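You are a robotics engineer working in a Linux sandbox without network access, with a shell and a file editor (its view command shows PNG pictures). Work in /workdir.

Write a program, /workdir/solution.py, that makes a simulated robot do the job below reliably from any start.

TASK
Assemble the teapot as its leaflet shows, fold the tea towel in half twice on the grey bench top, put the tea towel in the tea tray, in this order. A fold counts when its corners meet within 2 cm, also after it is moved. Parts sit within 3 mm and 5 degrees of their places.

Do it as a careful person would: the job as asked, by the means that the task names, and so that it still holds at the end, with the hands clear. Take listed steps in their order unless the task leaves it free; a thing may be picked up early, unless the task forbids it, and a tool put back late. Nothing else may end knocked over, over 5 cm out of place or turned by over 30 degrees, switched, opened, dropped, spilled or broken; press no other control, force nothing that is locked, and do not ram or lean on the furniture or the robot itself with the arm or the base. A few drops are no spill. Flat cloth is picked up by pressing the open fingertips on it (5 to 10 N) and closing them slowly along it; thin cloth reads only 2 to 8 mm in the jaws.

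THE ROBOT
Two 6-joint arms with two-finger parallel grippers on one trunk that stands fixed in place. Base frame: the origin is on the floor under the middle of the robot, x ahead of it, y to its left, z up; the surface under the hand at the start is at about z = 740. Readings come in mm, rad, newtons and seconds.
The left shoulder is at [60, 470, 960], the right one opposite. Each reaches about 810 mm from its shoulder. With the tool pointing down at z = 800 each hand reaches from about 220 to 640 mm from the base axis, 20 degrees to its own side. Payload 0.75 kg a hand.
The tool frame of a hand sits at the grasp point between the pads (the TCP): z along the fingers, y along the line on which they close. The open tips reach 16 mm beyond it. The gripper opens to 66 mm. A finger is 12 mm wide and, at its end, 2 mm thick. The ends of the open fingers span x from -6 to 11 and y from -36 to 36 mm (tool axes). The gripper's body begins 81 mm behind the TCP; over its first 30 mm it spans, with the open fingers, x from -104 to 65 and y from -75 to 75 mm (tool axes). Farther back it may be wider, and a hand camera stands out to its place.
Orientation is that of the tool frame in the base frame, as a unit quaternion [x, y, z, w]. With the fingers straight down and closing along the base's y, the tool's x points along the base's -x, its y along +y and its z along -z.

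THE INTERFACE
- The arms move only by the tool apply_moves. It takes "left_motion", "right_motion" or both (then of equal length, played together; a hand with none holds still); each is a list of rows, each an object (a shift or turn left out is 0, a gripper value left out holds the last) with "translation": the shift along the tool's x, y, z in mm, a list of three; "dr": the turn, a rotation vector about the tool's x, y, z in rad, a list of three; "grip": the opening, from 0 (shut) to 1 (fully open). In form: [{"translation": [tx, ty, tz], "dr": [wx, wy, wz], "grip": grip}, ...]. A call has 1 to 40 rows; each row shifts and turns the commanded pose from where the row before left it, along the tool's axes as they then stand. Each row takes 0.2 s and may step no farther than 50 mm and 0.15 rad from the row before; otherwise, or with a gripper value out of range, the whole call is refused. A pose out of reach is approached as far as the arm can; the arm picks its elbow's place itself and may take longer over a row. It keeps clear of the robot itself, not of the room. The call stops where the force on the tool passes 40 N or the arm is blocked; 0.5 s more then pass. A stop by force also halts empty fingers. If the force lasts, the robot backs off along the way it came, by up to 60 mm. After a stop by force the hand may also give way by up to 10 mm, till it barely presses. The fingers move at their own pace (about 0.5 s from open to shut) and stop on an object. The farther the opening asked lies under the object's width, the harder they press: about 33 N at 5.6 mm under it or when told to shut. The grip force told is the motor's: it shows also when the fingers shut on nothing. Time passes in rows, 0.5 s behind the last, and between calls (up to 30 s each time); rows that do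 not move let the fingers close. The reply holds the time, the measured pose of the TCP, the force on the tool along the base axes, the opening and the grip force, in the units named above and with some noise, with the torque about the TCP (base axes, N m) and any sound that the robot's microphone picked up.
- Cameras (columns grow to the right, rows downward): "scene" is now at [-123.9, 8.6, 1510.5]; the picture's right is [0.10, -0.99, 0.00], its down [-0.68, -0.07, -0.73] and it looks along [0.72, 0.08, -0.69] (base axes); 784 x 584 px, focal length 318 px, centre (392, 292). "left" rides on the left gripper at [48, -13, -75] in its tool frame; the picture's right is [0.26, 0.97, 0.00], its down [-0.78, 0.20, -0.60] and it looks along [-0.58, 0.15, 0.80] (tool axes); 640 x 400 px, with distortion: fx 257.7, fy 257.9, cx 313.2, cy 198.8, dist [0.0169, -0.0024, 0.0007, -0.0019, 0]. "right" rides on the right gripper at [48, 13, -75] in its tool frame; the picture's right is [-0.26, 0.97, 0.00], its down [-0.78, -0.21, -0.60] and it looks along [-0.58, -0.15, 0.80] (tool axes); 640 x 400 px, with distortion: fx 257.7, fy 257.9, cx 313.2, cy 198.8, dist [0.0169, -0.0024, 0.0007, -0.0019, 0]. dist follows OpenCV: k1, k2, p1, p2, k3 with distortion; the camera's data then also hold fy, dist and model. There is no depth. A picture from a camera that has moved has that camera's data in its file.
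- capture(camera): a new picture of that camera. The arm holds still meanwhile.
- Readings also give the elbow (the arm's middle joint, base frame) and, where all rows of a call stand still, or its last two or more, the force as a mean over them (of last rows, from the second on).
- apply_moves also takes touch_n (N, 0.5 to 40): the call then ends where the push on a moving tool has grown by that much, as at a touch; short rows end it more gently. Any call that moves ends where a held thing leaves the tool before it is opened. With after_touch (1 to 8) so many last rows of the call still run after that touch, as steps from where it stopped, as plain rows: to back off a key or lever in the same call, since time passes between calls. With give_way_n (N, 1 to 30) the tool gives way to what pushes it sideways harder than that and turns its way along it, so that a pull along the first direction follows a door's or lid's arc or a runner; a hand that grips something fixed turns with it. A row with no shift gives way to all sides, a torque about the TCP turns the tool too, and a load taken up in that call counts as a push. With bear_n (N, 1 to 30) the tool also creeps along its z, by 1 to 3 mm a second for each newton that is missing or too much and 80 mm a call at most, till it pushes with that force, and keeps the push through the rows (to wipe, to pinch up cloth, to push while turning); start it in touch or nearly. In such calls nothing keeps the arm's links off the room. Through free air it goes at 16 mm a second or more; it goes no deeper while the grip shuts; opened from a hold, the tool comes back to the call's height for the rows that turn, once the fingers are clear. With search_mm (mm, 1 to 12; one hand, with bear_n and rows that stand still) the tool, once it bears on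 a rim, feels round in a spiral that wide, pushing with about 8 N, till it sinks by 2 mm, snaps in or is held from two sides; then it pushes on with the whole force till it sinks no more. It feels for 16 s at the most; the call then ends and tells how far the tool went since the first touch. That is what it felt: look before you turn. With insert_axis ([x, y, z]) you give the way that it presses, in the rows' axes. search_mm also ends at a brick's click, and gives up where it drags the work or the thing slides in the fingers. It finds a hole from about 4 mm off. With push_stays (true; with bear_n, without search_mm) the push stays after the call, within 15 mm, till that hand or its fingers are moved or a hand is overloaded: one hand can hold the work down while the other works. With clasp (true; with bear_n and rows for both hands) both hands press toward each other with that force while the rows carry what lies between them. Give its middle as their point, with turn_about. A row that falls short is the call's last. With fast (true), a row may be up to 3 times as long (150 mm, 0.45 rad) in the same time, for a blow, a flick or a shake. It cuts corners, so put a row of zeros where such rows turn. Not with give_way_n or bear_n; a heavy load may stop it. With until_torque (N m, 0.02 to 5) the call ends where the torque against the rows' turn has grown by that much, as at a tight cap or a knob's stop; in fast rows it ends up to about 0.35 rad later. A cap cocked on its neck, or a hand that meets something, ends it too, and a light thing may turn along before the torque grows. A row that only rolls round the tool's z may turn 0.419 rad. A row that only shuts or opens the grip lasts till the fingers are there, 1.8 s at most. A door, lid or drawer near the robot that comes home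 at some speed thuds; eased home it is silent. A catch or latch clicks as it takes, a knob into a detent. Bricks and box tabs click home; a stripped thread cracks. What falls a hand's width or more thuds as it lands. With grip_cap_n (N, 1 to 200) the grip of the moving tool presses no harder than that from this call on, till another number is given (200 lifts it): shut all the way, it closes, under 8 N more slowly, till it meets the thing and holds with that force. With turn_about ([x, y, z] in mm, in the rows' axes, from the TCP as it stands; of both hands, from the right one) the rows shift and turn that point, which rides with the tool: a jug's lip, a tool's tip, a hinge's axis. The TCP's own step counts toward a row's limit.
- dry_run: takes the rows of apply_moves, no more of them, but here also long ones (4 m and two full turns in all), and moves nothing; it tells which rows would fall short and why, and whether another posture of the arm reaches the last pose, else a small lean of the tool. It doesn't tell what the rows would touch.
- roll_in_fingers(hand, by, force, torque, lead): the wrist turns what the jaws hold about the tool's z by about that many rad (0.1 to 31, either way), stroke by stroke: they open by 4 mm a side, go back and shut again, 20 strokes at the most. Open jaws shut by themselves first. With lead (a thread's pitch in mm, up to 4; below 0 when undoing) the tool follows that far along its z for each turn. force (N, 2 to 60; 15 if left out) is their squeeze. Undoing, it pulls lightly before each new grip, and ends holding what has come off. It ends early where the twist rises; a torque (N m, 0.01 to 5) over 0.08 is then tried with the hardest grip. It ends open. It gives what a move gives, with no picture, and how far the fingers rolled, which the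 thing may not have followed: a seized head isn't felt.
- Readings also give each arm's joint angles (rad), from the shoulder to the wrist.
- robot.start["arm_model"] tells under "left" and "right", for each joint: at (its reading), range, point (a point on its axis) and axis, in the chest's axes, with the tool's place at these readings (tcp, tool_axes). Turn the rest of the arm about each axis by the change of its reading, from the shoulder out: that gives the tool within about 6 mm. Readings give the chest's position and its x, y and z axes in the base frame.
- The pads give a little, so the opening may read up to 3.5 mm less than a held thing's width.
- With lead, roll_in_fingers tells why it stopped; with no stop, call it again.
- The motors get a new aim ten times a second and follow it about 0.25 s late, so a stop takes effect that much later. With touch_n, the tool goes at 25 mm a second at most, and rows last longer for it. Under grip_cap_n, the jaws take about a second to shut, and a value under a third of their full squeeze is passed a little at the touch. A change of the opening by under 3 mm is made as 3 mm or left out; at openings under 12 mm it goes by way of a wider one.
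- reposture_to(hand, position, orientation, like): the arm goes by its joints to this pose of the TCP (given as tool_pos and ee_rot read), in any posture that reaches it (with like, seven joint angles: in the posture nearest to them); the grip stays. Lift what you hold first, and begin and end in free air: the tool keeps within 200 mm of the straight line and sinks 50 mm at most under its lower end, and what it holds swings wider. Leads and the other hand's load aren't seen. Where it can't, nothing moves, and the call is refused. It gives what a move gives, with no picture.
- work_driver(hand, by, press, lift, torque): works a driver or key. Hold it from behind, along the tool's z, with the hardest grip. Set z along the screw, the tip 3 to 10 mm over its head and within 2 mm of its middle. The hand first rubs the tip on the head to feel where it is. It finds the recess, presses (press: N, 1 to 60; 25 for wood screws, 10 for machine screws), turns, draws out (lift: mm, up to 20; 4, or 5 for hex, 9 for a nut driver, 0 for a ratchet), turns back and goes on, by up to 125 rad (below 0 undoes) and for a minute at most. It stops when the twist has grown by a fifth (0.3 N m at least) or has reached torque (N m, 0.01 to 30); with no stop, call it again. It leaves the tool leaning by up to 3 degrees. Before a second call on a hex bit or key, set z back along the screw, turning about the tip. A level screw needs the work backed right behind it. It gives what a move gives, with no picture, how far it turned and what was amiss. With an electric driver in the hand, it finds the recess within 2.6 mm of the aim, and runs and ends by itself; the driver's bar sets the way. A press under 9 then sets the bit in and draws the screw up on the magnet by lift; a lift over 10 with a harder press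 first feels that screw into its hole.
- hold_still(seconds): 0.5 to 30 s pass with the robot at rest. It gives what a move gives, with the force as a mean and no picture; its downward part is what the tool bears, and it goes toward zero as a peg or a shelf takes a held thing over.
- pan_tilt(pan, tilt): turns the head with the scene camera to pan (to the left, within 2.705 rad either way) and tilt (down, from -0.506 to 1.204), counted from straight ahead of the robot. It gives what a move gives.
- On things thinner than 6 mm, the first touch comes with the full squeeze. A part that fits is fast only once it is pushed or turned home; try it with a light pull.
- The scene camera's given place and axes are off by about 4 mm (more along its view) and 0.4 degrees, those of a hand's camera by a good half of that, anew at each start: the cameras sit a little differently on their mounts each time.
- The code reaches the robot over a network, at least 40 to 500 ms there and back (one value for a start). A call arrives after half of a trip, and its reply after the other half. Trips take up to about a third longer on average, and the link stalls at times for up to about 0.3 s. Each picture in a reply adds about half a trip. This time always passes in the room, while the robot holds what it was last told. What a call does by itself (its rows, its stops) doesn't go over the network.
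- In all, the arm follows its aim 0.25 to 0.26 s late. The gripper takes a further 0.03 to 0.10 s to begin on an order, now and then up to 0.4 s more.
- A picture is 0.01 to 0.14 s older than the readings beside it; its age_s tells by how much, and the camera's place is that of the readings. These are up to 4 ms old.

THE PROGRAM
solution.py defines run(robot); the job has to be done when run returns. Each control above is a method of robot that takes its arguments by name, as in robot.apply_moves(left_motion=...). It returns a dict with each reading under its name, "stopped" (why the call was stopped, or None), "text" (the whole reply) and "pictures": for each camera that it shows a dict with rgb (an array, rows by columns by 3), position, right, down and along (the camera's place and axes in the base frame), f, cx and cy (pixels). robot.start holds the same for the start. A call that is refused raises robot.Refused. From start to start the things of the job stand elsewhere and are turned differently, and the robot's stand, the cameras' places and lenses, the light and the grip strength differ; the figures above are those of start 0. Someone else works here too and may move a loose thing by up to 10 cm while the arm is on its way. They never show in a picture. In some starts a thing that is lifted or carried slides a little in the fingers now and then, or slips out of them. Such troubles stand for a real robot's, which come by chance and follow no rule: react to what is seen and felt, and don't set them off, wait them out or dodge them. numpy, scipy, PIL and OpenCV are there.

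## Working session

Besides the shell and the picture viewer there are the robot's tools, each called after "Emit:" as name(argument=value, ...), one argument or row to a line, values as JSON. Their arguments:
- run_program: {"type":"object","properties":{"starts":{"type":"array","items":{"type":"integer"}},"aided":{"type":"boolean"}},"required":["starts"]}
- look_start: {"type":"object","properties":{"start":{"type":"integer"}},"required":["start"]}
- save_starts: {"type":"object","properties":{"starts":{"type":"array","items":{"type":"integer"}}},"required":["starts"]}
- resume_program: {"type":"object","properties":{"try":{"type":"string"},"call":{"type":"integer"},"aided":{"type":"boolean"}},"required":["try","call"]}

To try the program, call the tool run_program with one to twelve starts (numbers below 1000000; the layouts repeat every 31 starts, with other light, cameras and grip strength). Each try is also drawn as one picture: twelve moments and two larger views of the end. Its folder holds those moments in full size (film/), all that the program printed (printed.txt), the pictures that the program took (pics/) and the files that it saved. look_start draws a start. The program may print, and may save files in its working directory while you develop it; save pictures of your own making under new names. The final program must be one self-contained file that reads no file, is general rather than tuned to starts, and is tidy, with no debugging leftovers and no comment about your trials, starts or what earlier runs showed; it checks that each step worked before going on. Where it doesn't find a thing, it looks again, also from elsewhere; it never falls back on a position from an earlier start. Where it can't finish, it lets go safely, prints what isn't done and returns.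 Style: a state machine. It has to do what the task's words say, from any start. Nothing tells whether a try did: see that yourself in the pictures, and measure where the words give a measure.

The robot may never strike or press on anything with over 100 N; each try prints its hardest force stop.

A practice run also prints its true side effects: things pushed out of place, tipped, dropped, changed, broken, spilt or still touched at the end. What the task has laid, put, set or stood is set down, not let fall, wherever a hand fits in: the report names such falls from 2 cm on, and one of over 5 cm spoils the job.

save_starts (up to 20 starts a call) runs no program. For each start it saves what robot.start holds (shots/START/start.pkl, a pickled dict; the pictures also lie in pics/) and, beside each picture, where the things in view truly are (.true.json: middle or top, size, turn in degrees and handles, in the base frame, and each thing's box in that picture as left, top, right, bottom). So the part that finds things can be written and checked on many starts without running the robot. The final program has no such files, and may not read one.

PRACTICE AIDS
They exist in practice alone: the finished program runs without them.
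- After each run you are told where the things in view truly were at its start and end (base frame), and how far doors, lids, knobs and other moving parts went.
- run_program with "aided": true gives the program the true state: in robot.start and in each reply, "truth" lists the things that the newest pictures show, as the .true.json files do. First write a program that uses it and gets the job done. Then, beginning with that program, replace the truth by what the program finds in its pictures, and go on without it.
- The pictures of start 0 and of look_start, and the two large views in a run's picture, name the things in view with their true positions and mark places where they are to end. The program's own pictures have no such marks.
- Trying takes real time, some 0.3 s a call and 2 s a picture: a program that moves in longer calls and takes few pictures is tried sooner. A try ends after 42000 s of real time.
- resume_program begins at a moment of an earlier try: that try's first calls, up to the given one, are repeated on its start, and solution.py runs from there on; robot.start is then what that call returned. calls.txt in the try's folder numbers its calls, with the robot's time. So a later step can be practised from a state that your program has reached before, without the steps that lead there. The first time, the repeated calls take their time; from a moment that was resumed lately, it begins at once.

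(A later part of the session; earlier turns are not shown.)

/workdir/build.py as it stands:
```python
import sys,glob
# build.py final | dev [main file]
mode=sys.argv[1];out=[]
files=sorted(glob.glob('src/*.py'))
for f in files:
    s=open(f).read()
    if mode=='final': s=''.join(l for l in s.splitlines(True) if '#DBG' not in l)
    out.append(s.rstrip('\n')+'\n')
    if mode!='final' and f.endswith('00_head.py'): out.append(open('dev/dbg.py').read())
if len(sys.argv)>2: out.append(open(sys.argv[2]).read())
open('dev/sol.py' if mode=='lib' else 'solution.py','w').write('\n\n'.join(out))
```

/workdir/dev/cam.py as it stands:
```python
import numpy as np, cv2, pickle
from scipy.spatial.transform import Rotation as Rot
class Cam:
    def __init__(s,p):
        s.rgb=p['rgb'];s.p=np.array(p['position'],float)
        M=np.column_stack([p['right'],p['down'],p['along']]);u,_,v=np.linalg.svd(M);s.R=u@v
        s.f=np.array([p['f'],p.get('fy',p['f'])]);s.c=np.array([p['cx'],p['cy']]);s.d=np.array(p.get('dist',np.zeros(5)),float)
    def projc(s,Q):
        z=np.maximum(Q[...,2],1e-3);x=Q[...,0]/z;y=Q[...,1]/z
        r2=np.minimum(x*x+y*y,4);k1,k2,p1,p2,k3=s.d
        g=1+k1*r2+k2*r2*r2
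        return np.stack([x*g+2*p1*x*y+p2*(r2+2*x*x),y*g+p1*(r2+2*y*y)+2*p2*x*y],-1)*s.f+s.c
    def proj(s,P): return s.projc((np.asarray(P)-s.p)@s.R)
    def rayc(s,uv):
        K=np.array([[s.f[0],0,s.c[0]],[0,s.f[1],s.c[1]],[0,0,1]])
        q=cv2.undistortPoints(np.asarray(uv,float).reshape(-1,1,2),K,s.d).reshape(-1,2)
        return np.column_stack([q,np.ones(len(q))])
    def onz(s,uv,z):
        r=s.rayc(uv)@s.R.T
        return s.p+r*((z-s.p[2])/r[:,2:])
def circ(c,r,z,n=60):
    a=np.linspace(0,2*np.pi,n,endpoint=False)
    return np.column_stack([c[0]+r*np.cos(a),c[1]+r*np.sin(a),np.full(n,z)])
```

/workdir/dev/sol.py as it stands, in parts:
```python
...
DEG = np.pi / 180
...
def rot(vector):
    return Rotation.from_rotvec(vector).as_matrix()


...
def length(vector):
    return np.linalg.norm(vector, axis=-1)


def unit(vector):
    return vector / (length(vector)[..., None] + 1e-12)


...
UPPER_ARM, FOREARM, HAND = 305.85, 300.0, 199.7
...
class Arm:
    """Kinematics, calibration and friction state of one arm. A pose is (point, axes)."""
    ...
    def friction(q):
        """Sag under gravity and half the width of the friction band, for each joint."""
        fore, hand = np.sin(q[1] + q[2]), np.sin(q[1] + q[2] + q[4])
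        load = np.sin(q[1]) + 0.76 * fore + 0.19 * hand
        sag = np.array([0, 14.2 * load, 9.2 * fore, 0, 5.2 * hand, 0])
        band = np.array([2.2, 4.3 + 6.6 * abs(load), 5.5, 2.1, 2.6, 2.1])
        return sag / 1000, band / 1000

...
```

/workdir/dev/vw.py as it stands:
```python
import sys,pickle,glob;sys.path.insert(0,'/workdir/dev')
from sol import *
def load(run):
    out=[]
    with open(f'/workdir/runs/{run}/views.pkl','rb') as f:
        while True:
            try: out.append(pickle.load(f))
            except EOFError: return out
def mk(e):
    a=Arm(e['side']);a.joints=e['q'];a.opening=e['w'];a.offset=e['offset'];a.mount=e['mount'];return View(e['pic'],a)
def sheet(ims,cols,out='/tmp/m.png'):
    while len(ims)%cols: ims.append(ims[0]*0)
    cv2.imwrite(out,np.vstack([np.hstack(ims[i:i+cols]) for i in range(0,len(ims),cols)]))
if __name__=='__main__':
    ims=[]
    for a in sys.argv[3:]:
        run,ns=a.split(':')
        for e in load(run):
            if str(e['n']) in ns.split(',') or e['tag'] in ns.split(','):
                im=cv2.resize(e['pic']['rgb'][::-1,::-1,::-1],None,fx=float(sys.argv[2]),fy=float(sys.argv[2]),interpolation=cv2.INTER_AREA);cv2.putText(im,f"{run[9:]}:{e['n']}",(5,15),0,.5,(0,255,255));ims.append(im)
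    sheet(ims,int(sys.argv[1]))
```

```bash
cd /workdir && cat > dev/kin2.py <<'EOF'
from vw import *
for run,side,off,mount,O in pickle.load(open('/tmp/kin.pkl','rb'))[int(sys.argv[1])::2]:
    a=Arm(side);M=np.array([o[3] for o in O]);r=unit(M);d=length(M);al=1+.002*d*d/[o[5] for o in O]
    Q=np.array([o[2] for o in O]);W=np.array([o[4] for o in O])
    Ry=lambda t:Rotation.from_rotvec(t[:,None]*[0,1,0]).as_matrix();Rz=lambda t:Rotation.from_rotvec(t[:,None]*[0,0,1]).as_matrix()
    SAG=np.array([a.friction(q)[0] for q in Q]);SAG-=SAG.mean(0)
    def f(x,use,raw=False):
        x=x*use
        q=Q+x[:6]*2.5*DEG+x[12:18]*.01*(Q-[0,.7,1.5,0,.9,0])+SAG*x[18:24]+SAG*x[8]
        up=Rz(q[:,0])@Ry(q[:,1]);fo=up@Ry(q[:,2]);ax=fo@Rz(q[:,3])@Ry(q[:,4])@Rz(q[:,5])
        pt=(UPPER_ARM+2*x[24])*up[:,:,2]+(FOREARM+2*x[25])*fo[:,:,2]+(HAND+2*x[26])*ax[:,:,2]
        R=rot([*x[6:8]*.5*DEG,0]);pt=a.shoulder+pt@R.T+x[9:12]*5;ax=R@ax
        P=(np.einsum('ni,nij->nj',W-pt,ax)-mount[0]-x[27:30])@mount[1]@rot(x[30:33]*.3*DEG)
        P=P*[1+x[33]*.01,1+x[33]*.01,1]
        m=P-M;dp=(m*r).sum(1)
        if raw: return m-r*dp[:,None],dp
        return np.r_[((m-r*dp[:,None])/.5+r*(dp/al)[:,None]).ravel(),x]
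    print(run,side,len(O))
    for name,ix in(('off',[]),('shift',[9,10,11]),('flex1',[8]),('flex',[19,20,22]),('len',[24,25,26]),('mount',range(27,33)),('focal',[33]),('s+f',[8,9,10,11]),('s+m+foc',[9,10,11,*range(27,34)])):
        use=np.zeros(34);use[[*range(6),*ix]]=1;x=np.zeros(34);x[:6]=off/2.5/DEG;s=least_squares(f,x,args=(use,),loss='soft_l1',max_nfev=25)
        ac,dp=f(s.x,use,True)
        print('  ',name,round(s.cost),s.x[:6]*2.5,s.x[list(ix)],np.percentile(length(ac),[50,90]))
EOF
python build.py lib && cd dev && ls /tmp/kin.pkl && (python kin2.py 0 > /tmp/k0 & python kin2.py 1 > /tmp/k1; wait; cat /tmp/k0 /tmp/k1)
```

```text
/tmp/kin.pkl
010_start8 left 72
   off 104 [ 1.1  0.2 -0.7 -2.5  1.7  6.2] [] [0.6 1.8]
   shift 73 [ 0.8 -0.3 -0.1 -2.6  1.4  6. ] [ 0.6  0.2 -0.3] [0.5 1.4]
   flex1 89 [ 1.1  0.3 -0.8 -2.5  1.7  6.2] [-0.5] [0.5 1.7]
   flex 89 [ 1.1  0.3 -0.8 -2.5  1.7  6.2] [-0.5 -0.4  0.3] [0.6 1.7]
   len 88 [ 1.1  0.  -0.2 -2.6  1.4  6.2] [ 1.   1.  -0.2] [0.5 1.7]
   mount 85 [ 1.  -0.  -0.2 -2.6  1.2  6.2] [-2.   1.4 -0.6  0.6 -0.3 -0.2] [0.5 1.7]
   focal 96 [ 1.  -0.1 -0.4 -2.5  1.4  6.2] [0.9] [0.6 1.6]
   s+f 63 [ 0.8  0.1 -0.3 -2.6  1.4  6. ] [-0.4  0.5  0.3  0.1] [0.4 1.4]
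   s+m+foc 64 [ 0.8 -0.3  0.2 -2.6  1.   6.1] [ 0.5  0.3  0.  -1.2  0.3 -0.3  0.3 -0.3 -0.1  0.3] [0.4 1.2]
010_start27 left 27
   off 38 [-1.3  0.   0.1  2.8 -1.   4. ] [] [0.8 1.7]
   shift 21 [-0.9  0.9 -0.5  2.8 -1.   4.2] [-0.7 -0.5  0.9] [0.4 1.1]
   flex1 30 [-1.3 -0.2  0.4  2.9 -1.2  4. ] [0.6] [0.8 1.2]
   flex 25 [-1.3 -0.1  0.1  2.9 -0.9  3.9] [ 0.3 -3.  -0.1] [0.5 1.1]
   len 31 [-1.3  0.4 -0.2  2.8 -1.3  4. ] [ 0.1 -1.5 -0.3] [0.7 1.3]
   mount 23 [-1.3 -0.1  0.7  2.8 -1.6  4. ] [ 0.7 -0.1 -0.7 -1.8 -0.2 -0.1] [0.5 1.1]
   focal 38 [-1.3  0.1  0.   2.8 -1.   4. ] [-0.5] [0.8 1.6]
   s+f 21 [-0.9  0.8 -0.5  2.8 -1.   4.2] [ 0.1 -0.7 -0.5  0.8] [0.4 1.1]
   s+m+foc 16 [-0.9  0.5 -0.   2.8 -1.4  4.1] [-0.7 -0.4  0.6  0.   0.   0.1 -0.9 -0.5 -0.3 -0.1] [0.3 1. ]
010_start19 left 17
   off 18 [-0.3  0.5 -1.   0.8  1.1 -3.2] [] [0.6 1.3]
   shift 17 [-0.2  0.6 -0.9  0.8  0.9 -3.2] [-0.  -0.2  0.3] [0.5 1.2]
   flex1 18 [-0.3  0.5 -0.9  0.8  1.1 -3.2] [0.] [0.6 1.3]
   flex 16 [-0.3  0.6 -1.1  0.9  1.2 -3.2] [-0.1 -2.4  0.2] [0.5 0.9]
   len 18 [-0.3  0.4 -1.   0.8  1.1 -3.2] [-0.2 -0.1  0.4] [0.6 1.2]
   mount 15 [-0.2  0.2 -0.5  0.8  0.6 -3.1] [-0.3 -0.2  0.1 -0.4 -0.4 -0.3] [0.5 0.8]
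   focal 18 [-0.3  0.4 -0.9  0.8  1.  -3.2] [0.1] [0.6 1.2]
   s+f 17 [-0.2  0.6 -0.9  0.8  0.9 -3.2] [ 0.  -0.  -0.2  0.3] [0.5 1.2]
   s+m+foc 14 [-0.2  0.3 -0.5  0.8  0.7 -3.1] [-0.  -0.1  0.1 -0.1 -0.1  0.  -0.3 -0.3 -0.3  0.2] [0.5 0.8]
010_start8 right 16
   off 22 [ 1.1  0.1  0.  -2.5 -0.9  1.9] [] [0.8 1.5]
   shift 5 [ 0.6  0.7 -0.8 -2.3 -0.5  1.7] [-0.8  0.8  0.3] [0.3 0.5]
   flex1 14 [ 1.  -0.2  0.4 -2.4 -1.   1.9] [0.4] [0.6 1.1]
   flex 12 [ 1.  -0.2  0.4 -2.4 -1.1  1.9] [ 0.6 -0.4 -0.9] [0.5 0.9]
   len 10 [ 1.   0.3 -0.5 -2.4 -0.8  2. ] [-0.7 -0.9  0.2] [0.3 0.9]
   mount 7 [ 1.  -0.2  0.5 -2.5 -1.1  2. ] [ 0.7 -0.3 -0.2 -0.5  0.9  1.1] [0.3 0.6]
   focal 20 [ 1.1  0.1 -0.1 -2.5 -0.8  2. ] [-0.5] [0.8 1.3]
   s+f 5 [ 0.6  0.6 -0.8 -2.3 -0.6  1.7] [ 0.  -0.8  0.7  0.3] [0.3 0.5]
   s+m+foc 3 [ 0.7  0.4 -0.4 -2.4 -0.8  1.8] [-0.7  0.6  0.1  0.2 -0.1 -0.3 -0.2  0.4  0.4  0.3] [0.2 0.4]
010_start27 right 16
   off 20 [ 0.1 -0.6  1.   0.1 -1.3  3. ] [] [0.6 1.5]
   shift 9 [-0.1 -0.3 -0.1  0.4 -0.7  2.9] [-0.6  0.  -0.7] [0.4 0.7]
   flex1 20 [ 0.1 -0.7  1.1  0.1 -1.3  3. ] [0.1] [0.6 1.5]
   flex 19 [ 0.1 -0.7  1.1  0.1 -1.3  3. ] [ 0.1 -0.6  0.9] [0.6 1.4]
   len 20 [ 0.1 -0.5  0.7  0.2 -1.1  2.9] [-0.5 -0.1  0.3] [0.6 1.3]
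   mount 18 [ 0.2 -0.6  1.   0.1 -1.2  2.9] [ 0.6 -1.1  0.4 -0.5  0.2  0.6] [0.6 1.2]
   focal 20 [ 0.1 -0.7  1.1  0.1 -1.3  3. ] [0.] [0.6 1.5]
   s+f 9 [-0.1  0.1 -0.6  0.4 -0.5  3. ] [-0.3 -0.8  0.1 -0.4] [0.4 0.7]
   s+m+foc 7 [-0.1 -0.5  0.3  0.3 -1.   3. ] [-0.7 -0.  -0.7 -0.5 -0.1  0.1 -0.1  0.2  0.3  0.3] [0.2 0.6]
010_start19 right 13
   off 10 [-0.4  0.3 -0.7  1.1  0.4  1.9] [] [0.6 0.9]
   shift 7 [-0.3  0.3 -0.1  0.9 -0.   1.9] [0.2 0.1 0.8] [0.5 0.8]
   flex1 10 [-0.4  0.2 -0.6  1.1  0.3  1.9] [0.1] [0.5 0.9]
   flex 10 [-0.4  0.2 -0.5  1.1  0.3  1.9] [ 0.1 -0.3 -0.3] [0.5 0.9]
   len 10 [-0.4  0.4 -0.7  1.1  0.4  1.9] [-0.1 -0.1 -0.1] [0.5 0.9]
   mount 7 [-0.4  0.1 -0.2  1.   0.   1.9] [-0.6  0.2 -0.4 -0.3  0.4  0.3] [0.5 0.7]
   focal 10 [-0.4  0.3 -0.7  1.1  0.4  1.9] [0.] [0.6 0.9]
   s+f 7 [-0.3  0.   0.2  0.9 -0.1  1.9] [0.2 0.3 0.1 0.5] [0.5 0.7]
   s+m+foc 4 [-0.3  0.   0.4  0.9 -0.3  2. ] [ 0.3  0.1  0.4 -0.4  0.2 -0.1 -0.3  0.4  0.3 -0. ] [0.2 0.5]
```

```bash
cd /workdir/dev && sed -e "s/for name,ix in((.*/for name,ix in(('s+f',[8,9,10,11]),):/" -e 's/\[int(sys.argv\[1\])::2\]//' kin2.py > kin3.py && cat >> kin3.py <<'EOF'
        for k in ('base','dish','tealight','ring','strainer','lid'):
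            ii=[i for i,o in enumerate(O) if o[1]==k and d[i]<260]
            if ii: print('     ',k,' '.join(f'{d[i]:.0f}:{dp[i]:.1f}/{length(ac[i]):.1f}' for i in ii))
EOF
python kin3.py
```

```text
010_start8 left 72
   s+f 63 [ 0.8  0.1 -0.3 -2.6  1.4  6. ] [-0.4  0.5  0.3  0.1] [0.4 1.4]
      base 182:0.2/0.1 170:0.8/0.4 132:0.7/0.3 115:0.4/0.2 117:0.9/0.3 162:0.4/0.3 190:0.2/0.3 181:0.5/0.5 141:0.3/0.6 169:0.3/0.7 182:0.4/0.6 201:-0.7/0.2 161:0.3/0.6 188:-1.6/0.6 223:-5.4/1.7
      dish 158:0.6/0.7 109:-2.4/1.5 109:-2.9/0.8 153:4.3/0.6 188:-2.6/1.8 134:2.3/0.6 162:1.6/0.2 181:-4.3/1.0 191:3.0/0.3 153:3.2/0.4 177:3.7/0.3
      tealight 158:-1.3/0.3 110:-3.5/0.4 109:1.7/1.1 156:2.5/0.6 169:2.6/0.4 185:4.3/0.1 146:4.9/0.5 171:4.5/0.3 201:4.8/0.3 259:4.8/0.3
      ring 168:-1.1/0.4 169:-1.6/1.3 198:-1.3/1.2
      strainer 237:-0.5/0.5 245:-2.1/0.3 181:0.6/0.6 125:0.5/0.1 182:-0.8/1.4 206:1.0/1.4
      lid 161:-0.9/0.7
010_start8 right 16
   s+f 5 [ 0.6  0.6 -0.8 -2.3 -0.6  1.7] [ 0.  -0.8  0.7  0.3] [0.3 0.5]
      dish 161:0.5/0.1
      tealight 145:-1.1/0.2 180:-2.3/0.4 162:0.4/0.3
      lid 159:0.8/0.3
010_start27 left 27
   s+f 21 [-0.9  0.8 -0.5  2.8 -1.   4.2] [ 0.1 -0.7 -0.5  0.8] [0.4 1.1]
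      base 181:0.4/0.4 128:0.2/0.3 115:0.3/0.4 161:0.7/0.3 185:0.3/0.2 179:0.8/0.3 142:0.4/0.4 124:0.3/0.3 168:0.7/0.1 179:0.4/0.4
      dish 153:1.6/0.5 102:-1.3/0.3 101:-2.1/0.7 161:2.4/0.9 172:1.8/1.3
      tealight 159:0.5/1.0 99:1.0/1.0 99:1.0/0.7 157:1.1/0.2 167:1.5/0.3
010_start27 right 16
   s+f 9 [-0.1  0.1 -0.6  0.4 -0.5  3. ] [-0.3 -0.8  0.1 -0.4] [0.4 0.7]
      dish 152:3.4/0.2 95:3.0/0.5
      tealight 142:-1.4/0.4 156:0.5/1.0
010_start19 left 17
   s+f 17 [-0.2  0.6 -0.9  0.8  0.9 -3.2] [ 0.  -0.  -0.2  0.3] [0.5 1.2]
      base 180:0.3/0.2 168:0.7/0.8 129:0.7/0.5 114:0.7/0.5 114:-0.1/0.5
      dish 152:2.7/0.3 104:-2.5/0.5 104:-2.1/0.7
      strainer 197:-0.7/0.6 188:-1.9/0.7
010_start19 right 13
   s+f 7 [-0.3  0.   0.2  0.9 -0.1  1.9] [0.2 0.3 0.1 0.5] [0.5 0.7]
      dish 164:0.4/0.7 105:0.5/0.1
```

```bash
cd /workdir && grep -v "^\[.*\] TEXT" runs/010_start8/log.txt | cut -c1-190 | sed -n 8,75p
```

```text
[31 86] tray [ 370.  -355.5  754. ] 91.40 0.62
[31 86] leaflet [754.9 263.9 872.5] 92.65 0.66
[31 86] handle -82.00 [('warmer base', array([429.1, 324.5])), ('candle dish', array([ 669.2, -174.6])), ('tealight', array([ 680.1, -256.8])), ('warmer ring', array([529.9, 452.5])), ('teap
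[31 86] plan candle dish right [290.   0. 742.] [(11, 30), (94, 30)]
[34 102] seen candle dish 0.75 [ 668.8 -172.3  740. ] TRUE [668.0, -172.0, 746.0] z [740.0, 753.0] tilt 0
[47 124] hold candle dish 46.40 0.48 [ 670.5 -174.1  754.4] 0.71 [-2.6 -1.7  1.4] TRUE [667.0, -173.0, 762.0] z [755.0, 769.0] tilt 1
[49 130] hold candle dish 46.40 0.52 [288.3  -0.4 761.6] 0.50 [ 0.1  0.4 -0.1] TRUE [287.0, 1.0, 769.0] z [762.0, 776.0] tilt 1
[57 151] stack 0.79 [428.2 324.2 740. ] [428.2 324.2 740. ] TRUE [431.0, 325.0, 746.0] z [740.0, 753.0] tilt 0
[57 151] plan candle dish left None [(-79, 0), (-22, 0)]
[60 156] seen candle dish 0.75 [287.9   1.9 742. ] TRUE [290.0, 1.0, 747.0] z [741.0, 754.0] tilt 0
[70 173] hold candle dish 46.40 0.72 [287.   -0.2 760.7] 0.62 [-2.2 -0.4  0. ] TRUE [289.0, 0.0, 768.0] z [761.0, 774.0] tilt 1
[72 179] hold candle dish 46.40 0.65 [400.3 333.6 801.2] 0.08 [-0.   0.1  0. ] TRUE [405.0, 335.0, 805.0] z [798.0, 811.0] tilt 0
[72 179] stack? 0.78 0.72 [-0.3 -0.3  0. ]
[74 182] hold candle dish 46.40 0.65 [428.1 324.7 772.2] 0.11 [-0. -0.  0.] TRUE [432.0, 326.0, 776.0] z [769.0, 782.0] tilt 0
[76 191] insert [-1.  -0.5  3. ] [-4.4  2.5  9.8]
[78 193] hold candle dish 46.20 0.62 [425.8 324.6 753.3] 0.34 [ 1.1 -1.6  0. ] TRUE [432.0, 326.0, 758.0] z [749.0, 766.0] tilt 3
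[84 208] insert [-0.9 -1.6  3.8] [-4.5  0.6  9.6]
[86 210] hold candle dish 46.00 0.53 [431.6 327.1 756.6] 0.23 [-2.5  2.1 -0. ] TRUE [434.0, 328.0, 761.0] z [751.0, 770.0] tilt 6
[89 220] insert [0.2 0.8 1.4] [-0.8 -0.5  6.9]
[94 227] SEATED candle dish 0.81 [-1.5  0.4 -0.7] 0.68 TRUE [431.0, 326.0, 753.0] z [746.0, 759.0] tilt 0 TRUE [430.0, 325.0, 746.0] z [740.0, 753.0] tilt 0
[94 227] plan tealight right [290.   0. 742.] [(19, 20), (79, 20)]
[98 239] seen tealight 0.02 [ 685.1 -274.5  740. ] TRUE [637.0, -172.0, 748.0] z [740.0, 756.0] tilt 0
[98 239] FAILED the tealight is not where it was
[101 246] around warmer base 0.69 [428.  324.3 740. ] TRUE [430.0, 325.0, 746.0] z [740.0, 753.0] tilt 0
[101 246] around tealight 0.83 [ 638.  -173.6  740. ] TRUE [637.0, -172.0, 748.0] z [740.0, 756.0] tilt 0
[101 246] around warmer ring 0.66 [530.  451.6 740. ] TRUE [532.0, 453.0, 762.0] z [740.0, 785.0] tilt 0
[101 246] around teapot 0.75 [275.5 339.3 740. ] TRUE [277.0, 340.0, 786.0] z [740.0, 832.0] tilt 0
[101 246] around strainer 0.61 [583.9 259.4 740. ] TRUE [586.0, 260.0, 773.0] z [740.0, 807.0] tilt 0
[101 246] around lid 0.72 [ 601.7 -400.9  740. ] TRUE [600.0, -397.0, 756.0] z [740.0, 772.0] tilt 0
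[101 246] towel [340.  -9. 742.] 83.65 0.45
[101 246] tray [ 370.  -355.5  754. ] 91.40 0.61
[101 246] leaflet [754.9 263.9 872.5] 92.65 0.66
[101 246] plan tealight right [290.   0. 742.] [(27, 20), (79, 20)]
[104 254] seen tealight 0.71 [ 637.7 -173.1  740. ] TRUE [637.0, -172.0, 748.0] z [740.0, 756.0] tilt 0
[115 274] hold tealight 36.40 0.64 [ 637.8 -175.3  757.3] 0.80 [-0.2 -0.6  0.1] TRUE [636.0, -174.0, 765.0] z [757.0, 773.0] tilt 1
[117 280] hold tealight 36.40 0.82 [292.1   3.5 763.5] 0.44 [ 0.1  0.3 -0. ] TRUE [291.0, 7.0, 771.0] z [762.0, 779.0] tilt 1
[125 301] stack 0.74 [427.2 324.6 740. ] [427.2 324.8 746. ] TRUE [431.0, 326.0, 753.0] z [746.0, 759.0] tilt 0
[125 301] plan tealight left None [(-64, 0), (-22, 0)]
[128 306] seen tealight 0.90 [290.5   4.4 742. ] TRUE [293.0, 4.0, 749.0] z [741.0, 757.0] tilt 0
[140 326] hold tealight 36.10 0.61 [289.7   4.2 760.3] 0.50 [-1.2 -1.4 -0. ] TRUE [293.0, 5.0, 768.0] z [760.0, 776.0] tilt 0
[142 332] hold tealight 36.00 0.74 [399.9 336.8 809.9] 0.95 [ 0.3  0.9 -0. ] TRUE [405.0, 338.0, 812.0] z [803.0, 820.0] tilt 1
[142 332] stack? 0.76 0.68 [ 0.3 -0.2  0. ]
[144 335] hold tealight 36.00 0.70 [425.6 327.1 777.6] 0.51 [0. 0. 0.] TRUE [430.0, 328.0, 780.0] z [771.0, 788.0] tilt 0
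[146 344] insert [ 0.2 -1.   2.3] [-2.2  0.5  5.9]
[152 352] SEATED tealight 0.92 [ 0.1 -0.1  2.3] 0.71 TRUE [430.0, 325.0, 758.0] z [750.0, 766.0] tilt 0 TRUE [429.0, 325.0, 752.0] z [746.0, 759.0] tilt 0
[154 355] stack 0.75 [427.4 324.8 740. ] [427.4 324.8 740. ] TRUE [430.0, 325.0, 746.0] z [740.0, 753.0] tilt 0
[154 355] plan warmer ring left None [(-2, 0), (-22, 0)]
[157 360] seen warmer ring 0.58 [530.2 452.2 740. ] TRUE [532.0, 453.0, 762.0] z [740.0, 785.0] tilt 0
[168 379] hold warmer ring 2.20 0.42 [533.3 451.3 756. ] 1.09 [-4.6  0.1 -0. ] TRUE [536.0, 453.0, 778.0] z [755.0, 801.0] tilt 0
[170 383] hold warmer ring 2.20 0.51 [400.8 337.3 804.1] 0.55 [1.1 1.  0. ] TRUE [404.0, 338.0, 827.0] z [804.0, 851.0] tilt 1
[170 383] stack? 0.73 0.76 [ 0.1 -0.5 -0. ]
[172 386] hold warmer ring 2.20 0.55 [424.4 325.5 773.1] 0.57 [0. 0. 0.] TRUE [427.0, 325.0, 797.0] z [773.0, 820.0] tilt 1
[174 395] insert [ 2.5 -0.1  1.7] [-1.   0.2  2.5]
[180 404] SEATED warmer ring 0.57 [-0.9 -1.1 -0.5] 0.26 TRUE [431.0, 325.0, 768.0] z [746.0, 791.0] tilt 0 TRUE [430.0, 325.0, 746.0] z [740.0, 753.0] tilt 0
[182 406] stack 0.66 [427.  324.5 746. ] [427.  324.5 746. ] TRUE [431.0, 325.0, 768.0] z [746.0, 791.0] tilt 0
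[182 406] plan teapot left None [(8, 0), (-30, 0)]
[185 411] seen teapot 0.86 [274.  337.6 740. ] TRUE [277.0, 340.0, 786.0] z [740.0, 832.0] tilt 0
[193 424] hold teapot 57.60 0.81 [272.2 339.3 757.8] 0.27 [ 0.   0.6 -0. ] TRUE [276.0, 341.0, 805.0] z [758.0, 851.0] tilt 0
[195 428] hold teapot 57.60 0.79 [295.8 399.9 809.7] 0.33 [ 0.  -0.1 -0. ] TRUE [300.0, 402.0, 856.0] z [808.0, 903.0] tilt 1
[195 428] stack? 0.59 1.00 [ 0.6 -0.2 -0. ]
[197 431] hold teapot 57.60 0.73 [428.9 323.  812. ] 0.36 [ 0. -0. -0.] TRUE [433.0, 325.0, 858.0] z [810.0, 906.0] tilt 1
[200 442] insert [-0.4 -0.4  0.2] [0.5 0.1 4. ]
[205 449] SEATED teapot 0.86 [-0.4 -0.5  0.5] 0.62 TRUE [430.0, 325.0, 831.0] z [785.0, 877.0] tilt 0 TRUE [430.0, 325.0, 768.0] z [746.0, 791.0] tilt 0
[207 452] stack 0.83 [426.6 323.7 785. ] [426.6 323.7 785. ] TRUE [430.0, 325.0, 831.0] z [785.0, 877.0] tilt 0
[207 452] plan strainer left None [(-22, 0), (-22, 0)]
[210 456] seen strainer 0.58 [581.9 260.7 740. ] TRUE [586.0, 260.0, 773.0] z [740.0, 807.0] tilt 0
[216 467] hold strainer 56.20 0.39 [584.6 259.8 755.8] 0.31 [-4.3  0.8 -0. ] TRUE [586.0, 260.0, 792.0] z [759.0, 826.0] tilt 0
[218 472] hold strainer 56.20 0.51 [400.4 333.4 931. ] 0.67 [ 0.6 -0.6 -0. ] TRUE [403.0, 336.0, 968.0] z [934.0, 1002.0] tilt 1
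```

```bash
cd /workdir && cat dev/prof.py | head -80; cat dev/ov.py
```

```text
import sys,json,glob,os;sys.path.insert(0,'dev')
from sol import *
import sol
key=lambda p:p.name.split()[-1]
V=[];ARMS=[];FEET={}
OFFS={0:([-0.64,-0.46,0.68,1.69,-1.29,0.2],[0.82,-0.25,0.73,-1.53,-1.56,2.85]),1:([0.36,-0.09,0.0,-0.71,-0.08,1.86],[1.34,0.82,-1.13,-3.78,1.11,2.3]),2:([0.2,-0.0,-0.11,-0.41,0.18,-2.23],[-1.71,0.02,-0.28,4.69,0.2,-1.85]),9:([-1.05,0.43,-0.96,2.2,2.05,-1.28],[-0.82,-0.76,1.62,2.27,-2.86,0.71])}
def add(s,v,tr,tag):
    T={t['name'].split()[-1]:t for t in tr};v.keys={};v.tag=tag;v.x=np.zeros(6)
    for p in PARTS:
        t=T.get(key(p))
        if t and t['tilt']<1: k=(s,p,*t['centre'][:2]);FEET[k]=at_height(t['centre'],740);v.keys[p]=k
    v.tone=None;V.append(v)
for s in OFFS:
    d=pickle.load(open(f'runs/005_start{s}/log.pkl','rb'))['log']
    for j,side in enumerate(('left','right')):
        a=Arm(side);a.read(d[7*j]['read']);calibrate_mount(a,[d[7*j]['pic']]);a.offset=np.array(OFFS[s][j])*DEG*([-1,1,1,-1,1,-1] if j==0 else 1);ARMS.append(a)
        for i,e in enumerate(d):
            if i>=14 and e['side']==side and not 19<i<32: a.read(e['read']);add(s,View(e['pic'],a),e['truth'],f'{s}_{i}')
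for f in sorted(glob.glob('runs/008*/d.pkl')):
    d=pickle.load(open(f,'rb'));c=pickle.load(open(f[:-5]+'cal.pkl','rb'))
    for j,side in enumerate(('left','right')):
        a=Arm(side);a.offset=c[0][j];a.mount=c[1][j];ARMS.append(a)
        for h in d['hand']:
            if h['side']==side: a.joints=h['q'];add(f,View(h['pic'],a),d['truth'],f)
def setp(v):
    v.follow_arm();v.eye=v.eye+v.x[:3];v.axes=rot(v.x[3:]*DEG)@v.axes
N=6*len(V);ai={a:N+6*i for i,a in enumerate(ARMS)};N+=6*len(ARMS);oi={k:N+2*i for i,k in enumerate(FEET)};N+=2*len(FEET);pi={}
for p in PARTS: pi[p]=N;N+=p.section.size;p.s0=p.section.copy()
for reach in[5,5,4,4,3,3,3,2,2,2,2,2]:
    H=np.zeros((N,N));g=np.zeros(N);R={p:[] for p in PARTS};best={p:[] for p in PARTS}
    for vi,v in enumerate(V):
        setp(v);poses={p:(FEET[k],UPRIGHT) for p,k in v.keys.items()};a=v.arm;JA=[]
        for e in np.eye(6):
            pt,ax=a.forward(v.joints+a.offset+e*1e-4*DEG);JA.append(np.r_[pt+ax@a.mount[0]-v.tool[0]-v.tool[1]@a.mount[0],rotvec(ax@v.tool[1].T)/DEG]/1e-4)
        for p,k in v.keys.items():
            s=Sighting(v,p,poses[p],{q:x for q,x in poses.items() if length(x[0]-v.eye)<length(FEET[k]-v.eye)})
            if s.distance>550: continue
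            W,u,n=s.lines();ok=v.sample(v.clear,u)
            if ok.sum()<15: continue
            W,u,n=W[ok],u[ok],n[ok];d,w=v.nearest_edges(u,n,reach)
            JW=np.stack([((v.project(W+e*.01)-u)*n).sum(1)/.01 for e in np.eye(3)],1);Jc=np.hstack([-JW,-np.cross(W-v.eye,JW)*DEG])
            L=W-s.foot;rz=np.c_[length(L[:,:2]),L[:,2]];P=p.section;E=np.roll(P,-1,0)-P
            t=np.clip(((rz[:,None]-P)*E).sum(2)/(E*E).sum(1),0,1);i=length(rz[:,None]-P-t[...,None]*E).argmin(1);kk=np.arange(len(i));t=t[kk,i][:,None]
            jr=np.c_[(JW[:,:2]*unit(L[:,:2])).sum(1),JW[:,2]];Jp=np.zeros((len(i),len(P),2));Jp[kk,i]+=jr*(1-t);Jp[kk,(i+1)%len(P)]+=jr*t
            J=np.hstack([Jc,Jc@np.array(JA).T,JW[:,:2],Jp.reshape(len(i),-1)]);ix=np.r_[6*vi:6*vi+6,ai[a]:ai[a]+6,oi[k]:oi[k]+2,pi[p]:pi[p]+P.size]
            w=w/(1+(d/(reach/4))**2);H[np.ix_(ix,ix)]+=J.T@(J*w[:,None]);g[ix]+=J.T@(w*d);R[p].append(d)
            if ok.mean()>.8: best[p].append((s.distance,vi,u))
        ix=np.r_[6*vi:6*vi+6];w=1/np.array([.5,.5,.5,.1,.1,.1])**2*4;H[ix,ix]+=w;g[ix]-=v.x*w
    for a in ARMS: ix=np.r_[ai[a]:ai[a]+6];H[ix,ix]+=1;g[ix]-=a.offset/DEG
    for k in FEET: w=4/(5 if k[1] is TEAPOT else .3)**2;ix=np.r_[oi[k]:oi[k]+2];H[ix,ix]+=w;g[ix]-=(FEET[k][:2]-k[2:])*w
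    for p in PARTS:
        P=p.s0;w=np.full(P.shape,1/1.**2 if reach<5 else 1e4);w[P[:,1]==P[:,1].max(),1]=1e3;w[P[:,1]==0,1]=1e6;w[P[:,0]==0,0]=1e9
        ix=np.r_[pi[p]:pi[p]+P.size];H[ix,ix]+=w.ravel()+1;g[ix]-=(w*(p.section-P)).ravel()
        for a in range(len(P)):
            b=(a+1)%len(P)
            for q in(0,1):
                if P[a,q]==P[b,q]: ix=[pi[p]+2*a+q,pi[p]+2*b+q];H[np.ix_(ix,ix)]+=1e6*np.array([[1,-1],[-1,1]]);g[ix]-=1e6*(p.section[a,q]-p.section[b,q])*np.array([1,-1])
    dx=np.linalg.solve(H,g)
    for vi,v in enumerate(V): v.x=v.x+dx[6*vi:6*vi+6]
    for a in ARMS: a.offset=a.offset+dx[ai[a]:ai[a]+6]*DEG
    for k in FEET: FEET[k][:2]+=dx[oi[k]:oi[k]+2]
    for p in PARTS: p.__init__(p.name,np.round(p.section+dx[pi[p]:pi[p]+p.section.size].reshape(-1,2),2),p.creases,p.patches)
print(np.std([v.x for v in V],0)*[1,1,1,10,10,10])
for a in ARMS:
    e=[a.forward(a.inverse((pt,TOOL_DOWN))+a.offset)[0]-pt for pt in (at_height(a.shoulder,z)+[r,0,0] for r,z in((450,800),(350,800),(450,950)))];print(a.offset/DEG,*e)
ims=[]
for p in PARTS:
    print(p.name,np.median(abs(np.concatenate(R[p]))).round(2),p.section.round(1).tolist());B=sorted(best[p],key=lambda x:x[0]);col=[]
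    for _,vi,u in (B[0],B[3],B[7]):
        c=(u.max(0)+u.min(0))/2;k=270/(np.ptp(u,axis=0).max()*1.15);M=np.array([[-k,0,135+k*c[0]],[0,-k,135+k*c[1]]]);im=cv2.warpAffine((255*(V[vi].rgb[...,::-1]/255)**.7).astype('u1'),M,(270,270),flags=cv2.INTER_CUBIC)
        for q in u: cv2.circle(im,tuple(np.rint(135-k*(q-c)).astype(int).tolist()),0,(255,0,255),-1)
        col.append(im)
    ims.append(np.vstack(col))
cv2.imwrite('/tmp/m.png',np.hstack(ims))
import sys;sys.path.insert(0,'dev')
from cam import *
import json
log=pickle.load(open('runs/004_start1/log.pkl','rb'))
T=json.load(open('shots/1/pics/000_scene.true.json'))['things']
ims=[]
for r in log[7:]:
    n,p=list(r['pictures'].items())[0]
    if n=='scene':continue
    c=Cam(p);im=c.rgb[...,::-1].copy()
    for t in T:
        if 'foot_top_z' in t:
            rr=t['size'][1]/2
            if 'enamel' in t['name']: rr=29
            for z in t['foot_top_z']:
                for u in c.proj(circ(t['centre'],rr,z)):
                    if abs(u).max()<2000: cv2.circle(im,(int(u[0]+.5),int(u[1]+.5)),1,(0,0,255) if z>741 else (255,0,0),-1)
    ims.append(im[::-1,::-1])
ims=[ims[i] for i in (0,1,3,5,7,8)]
cv2.imwrite('pics/a.png',np.vstack([np.hstack(ims[i:i+3]) for i in (0,3)]))
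print(log[0].keys())
```

```bash
cd /workdir/dev && python vw.py 2 1.2 010_start8:47,74,94,144 && echo ok
```

```text
ok
```

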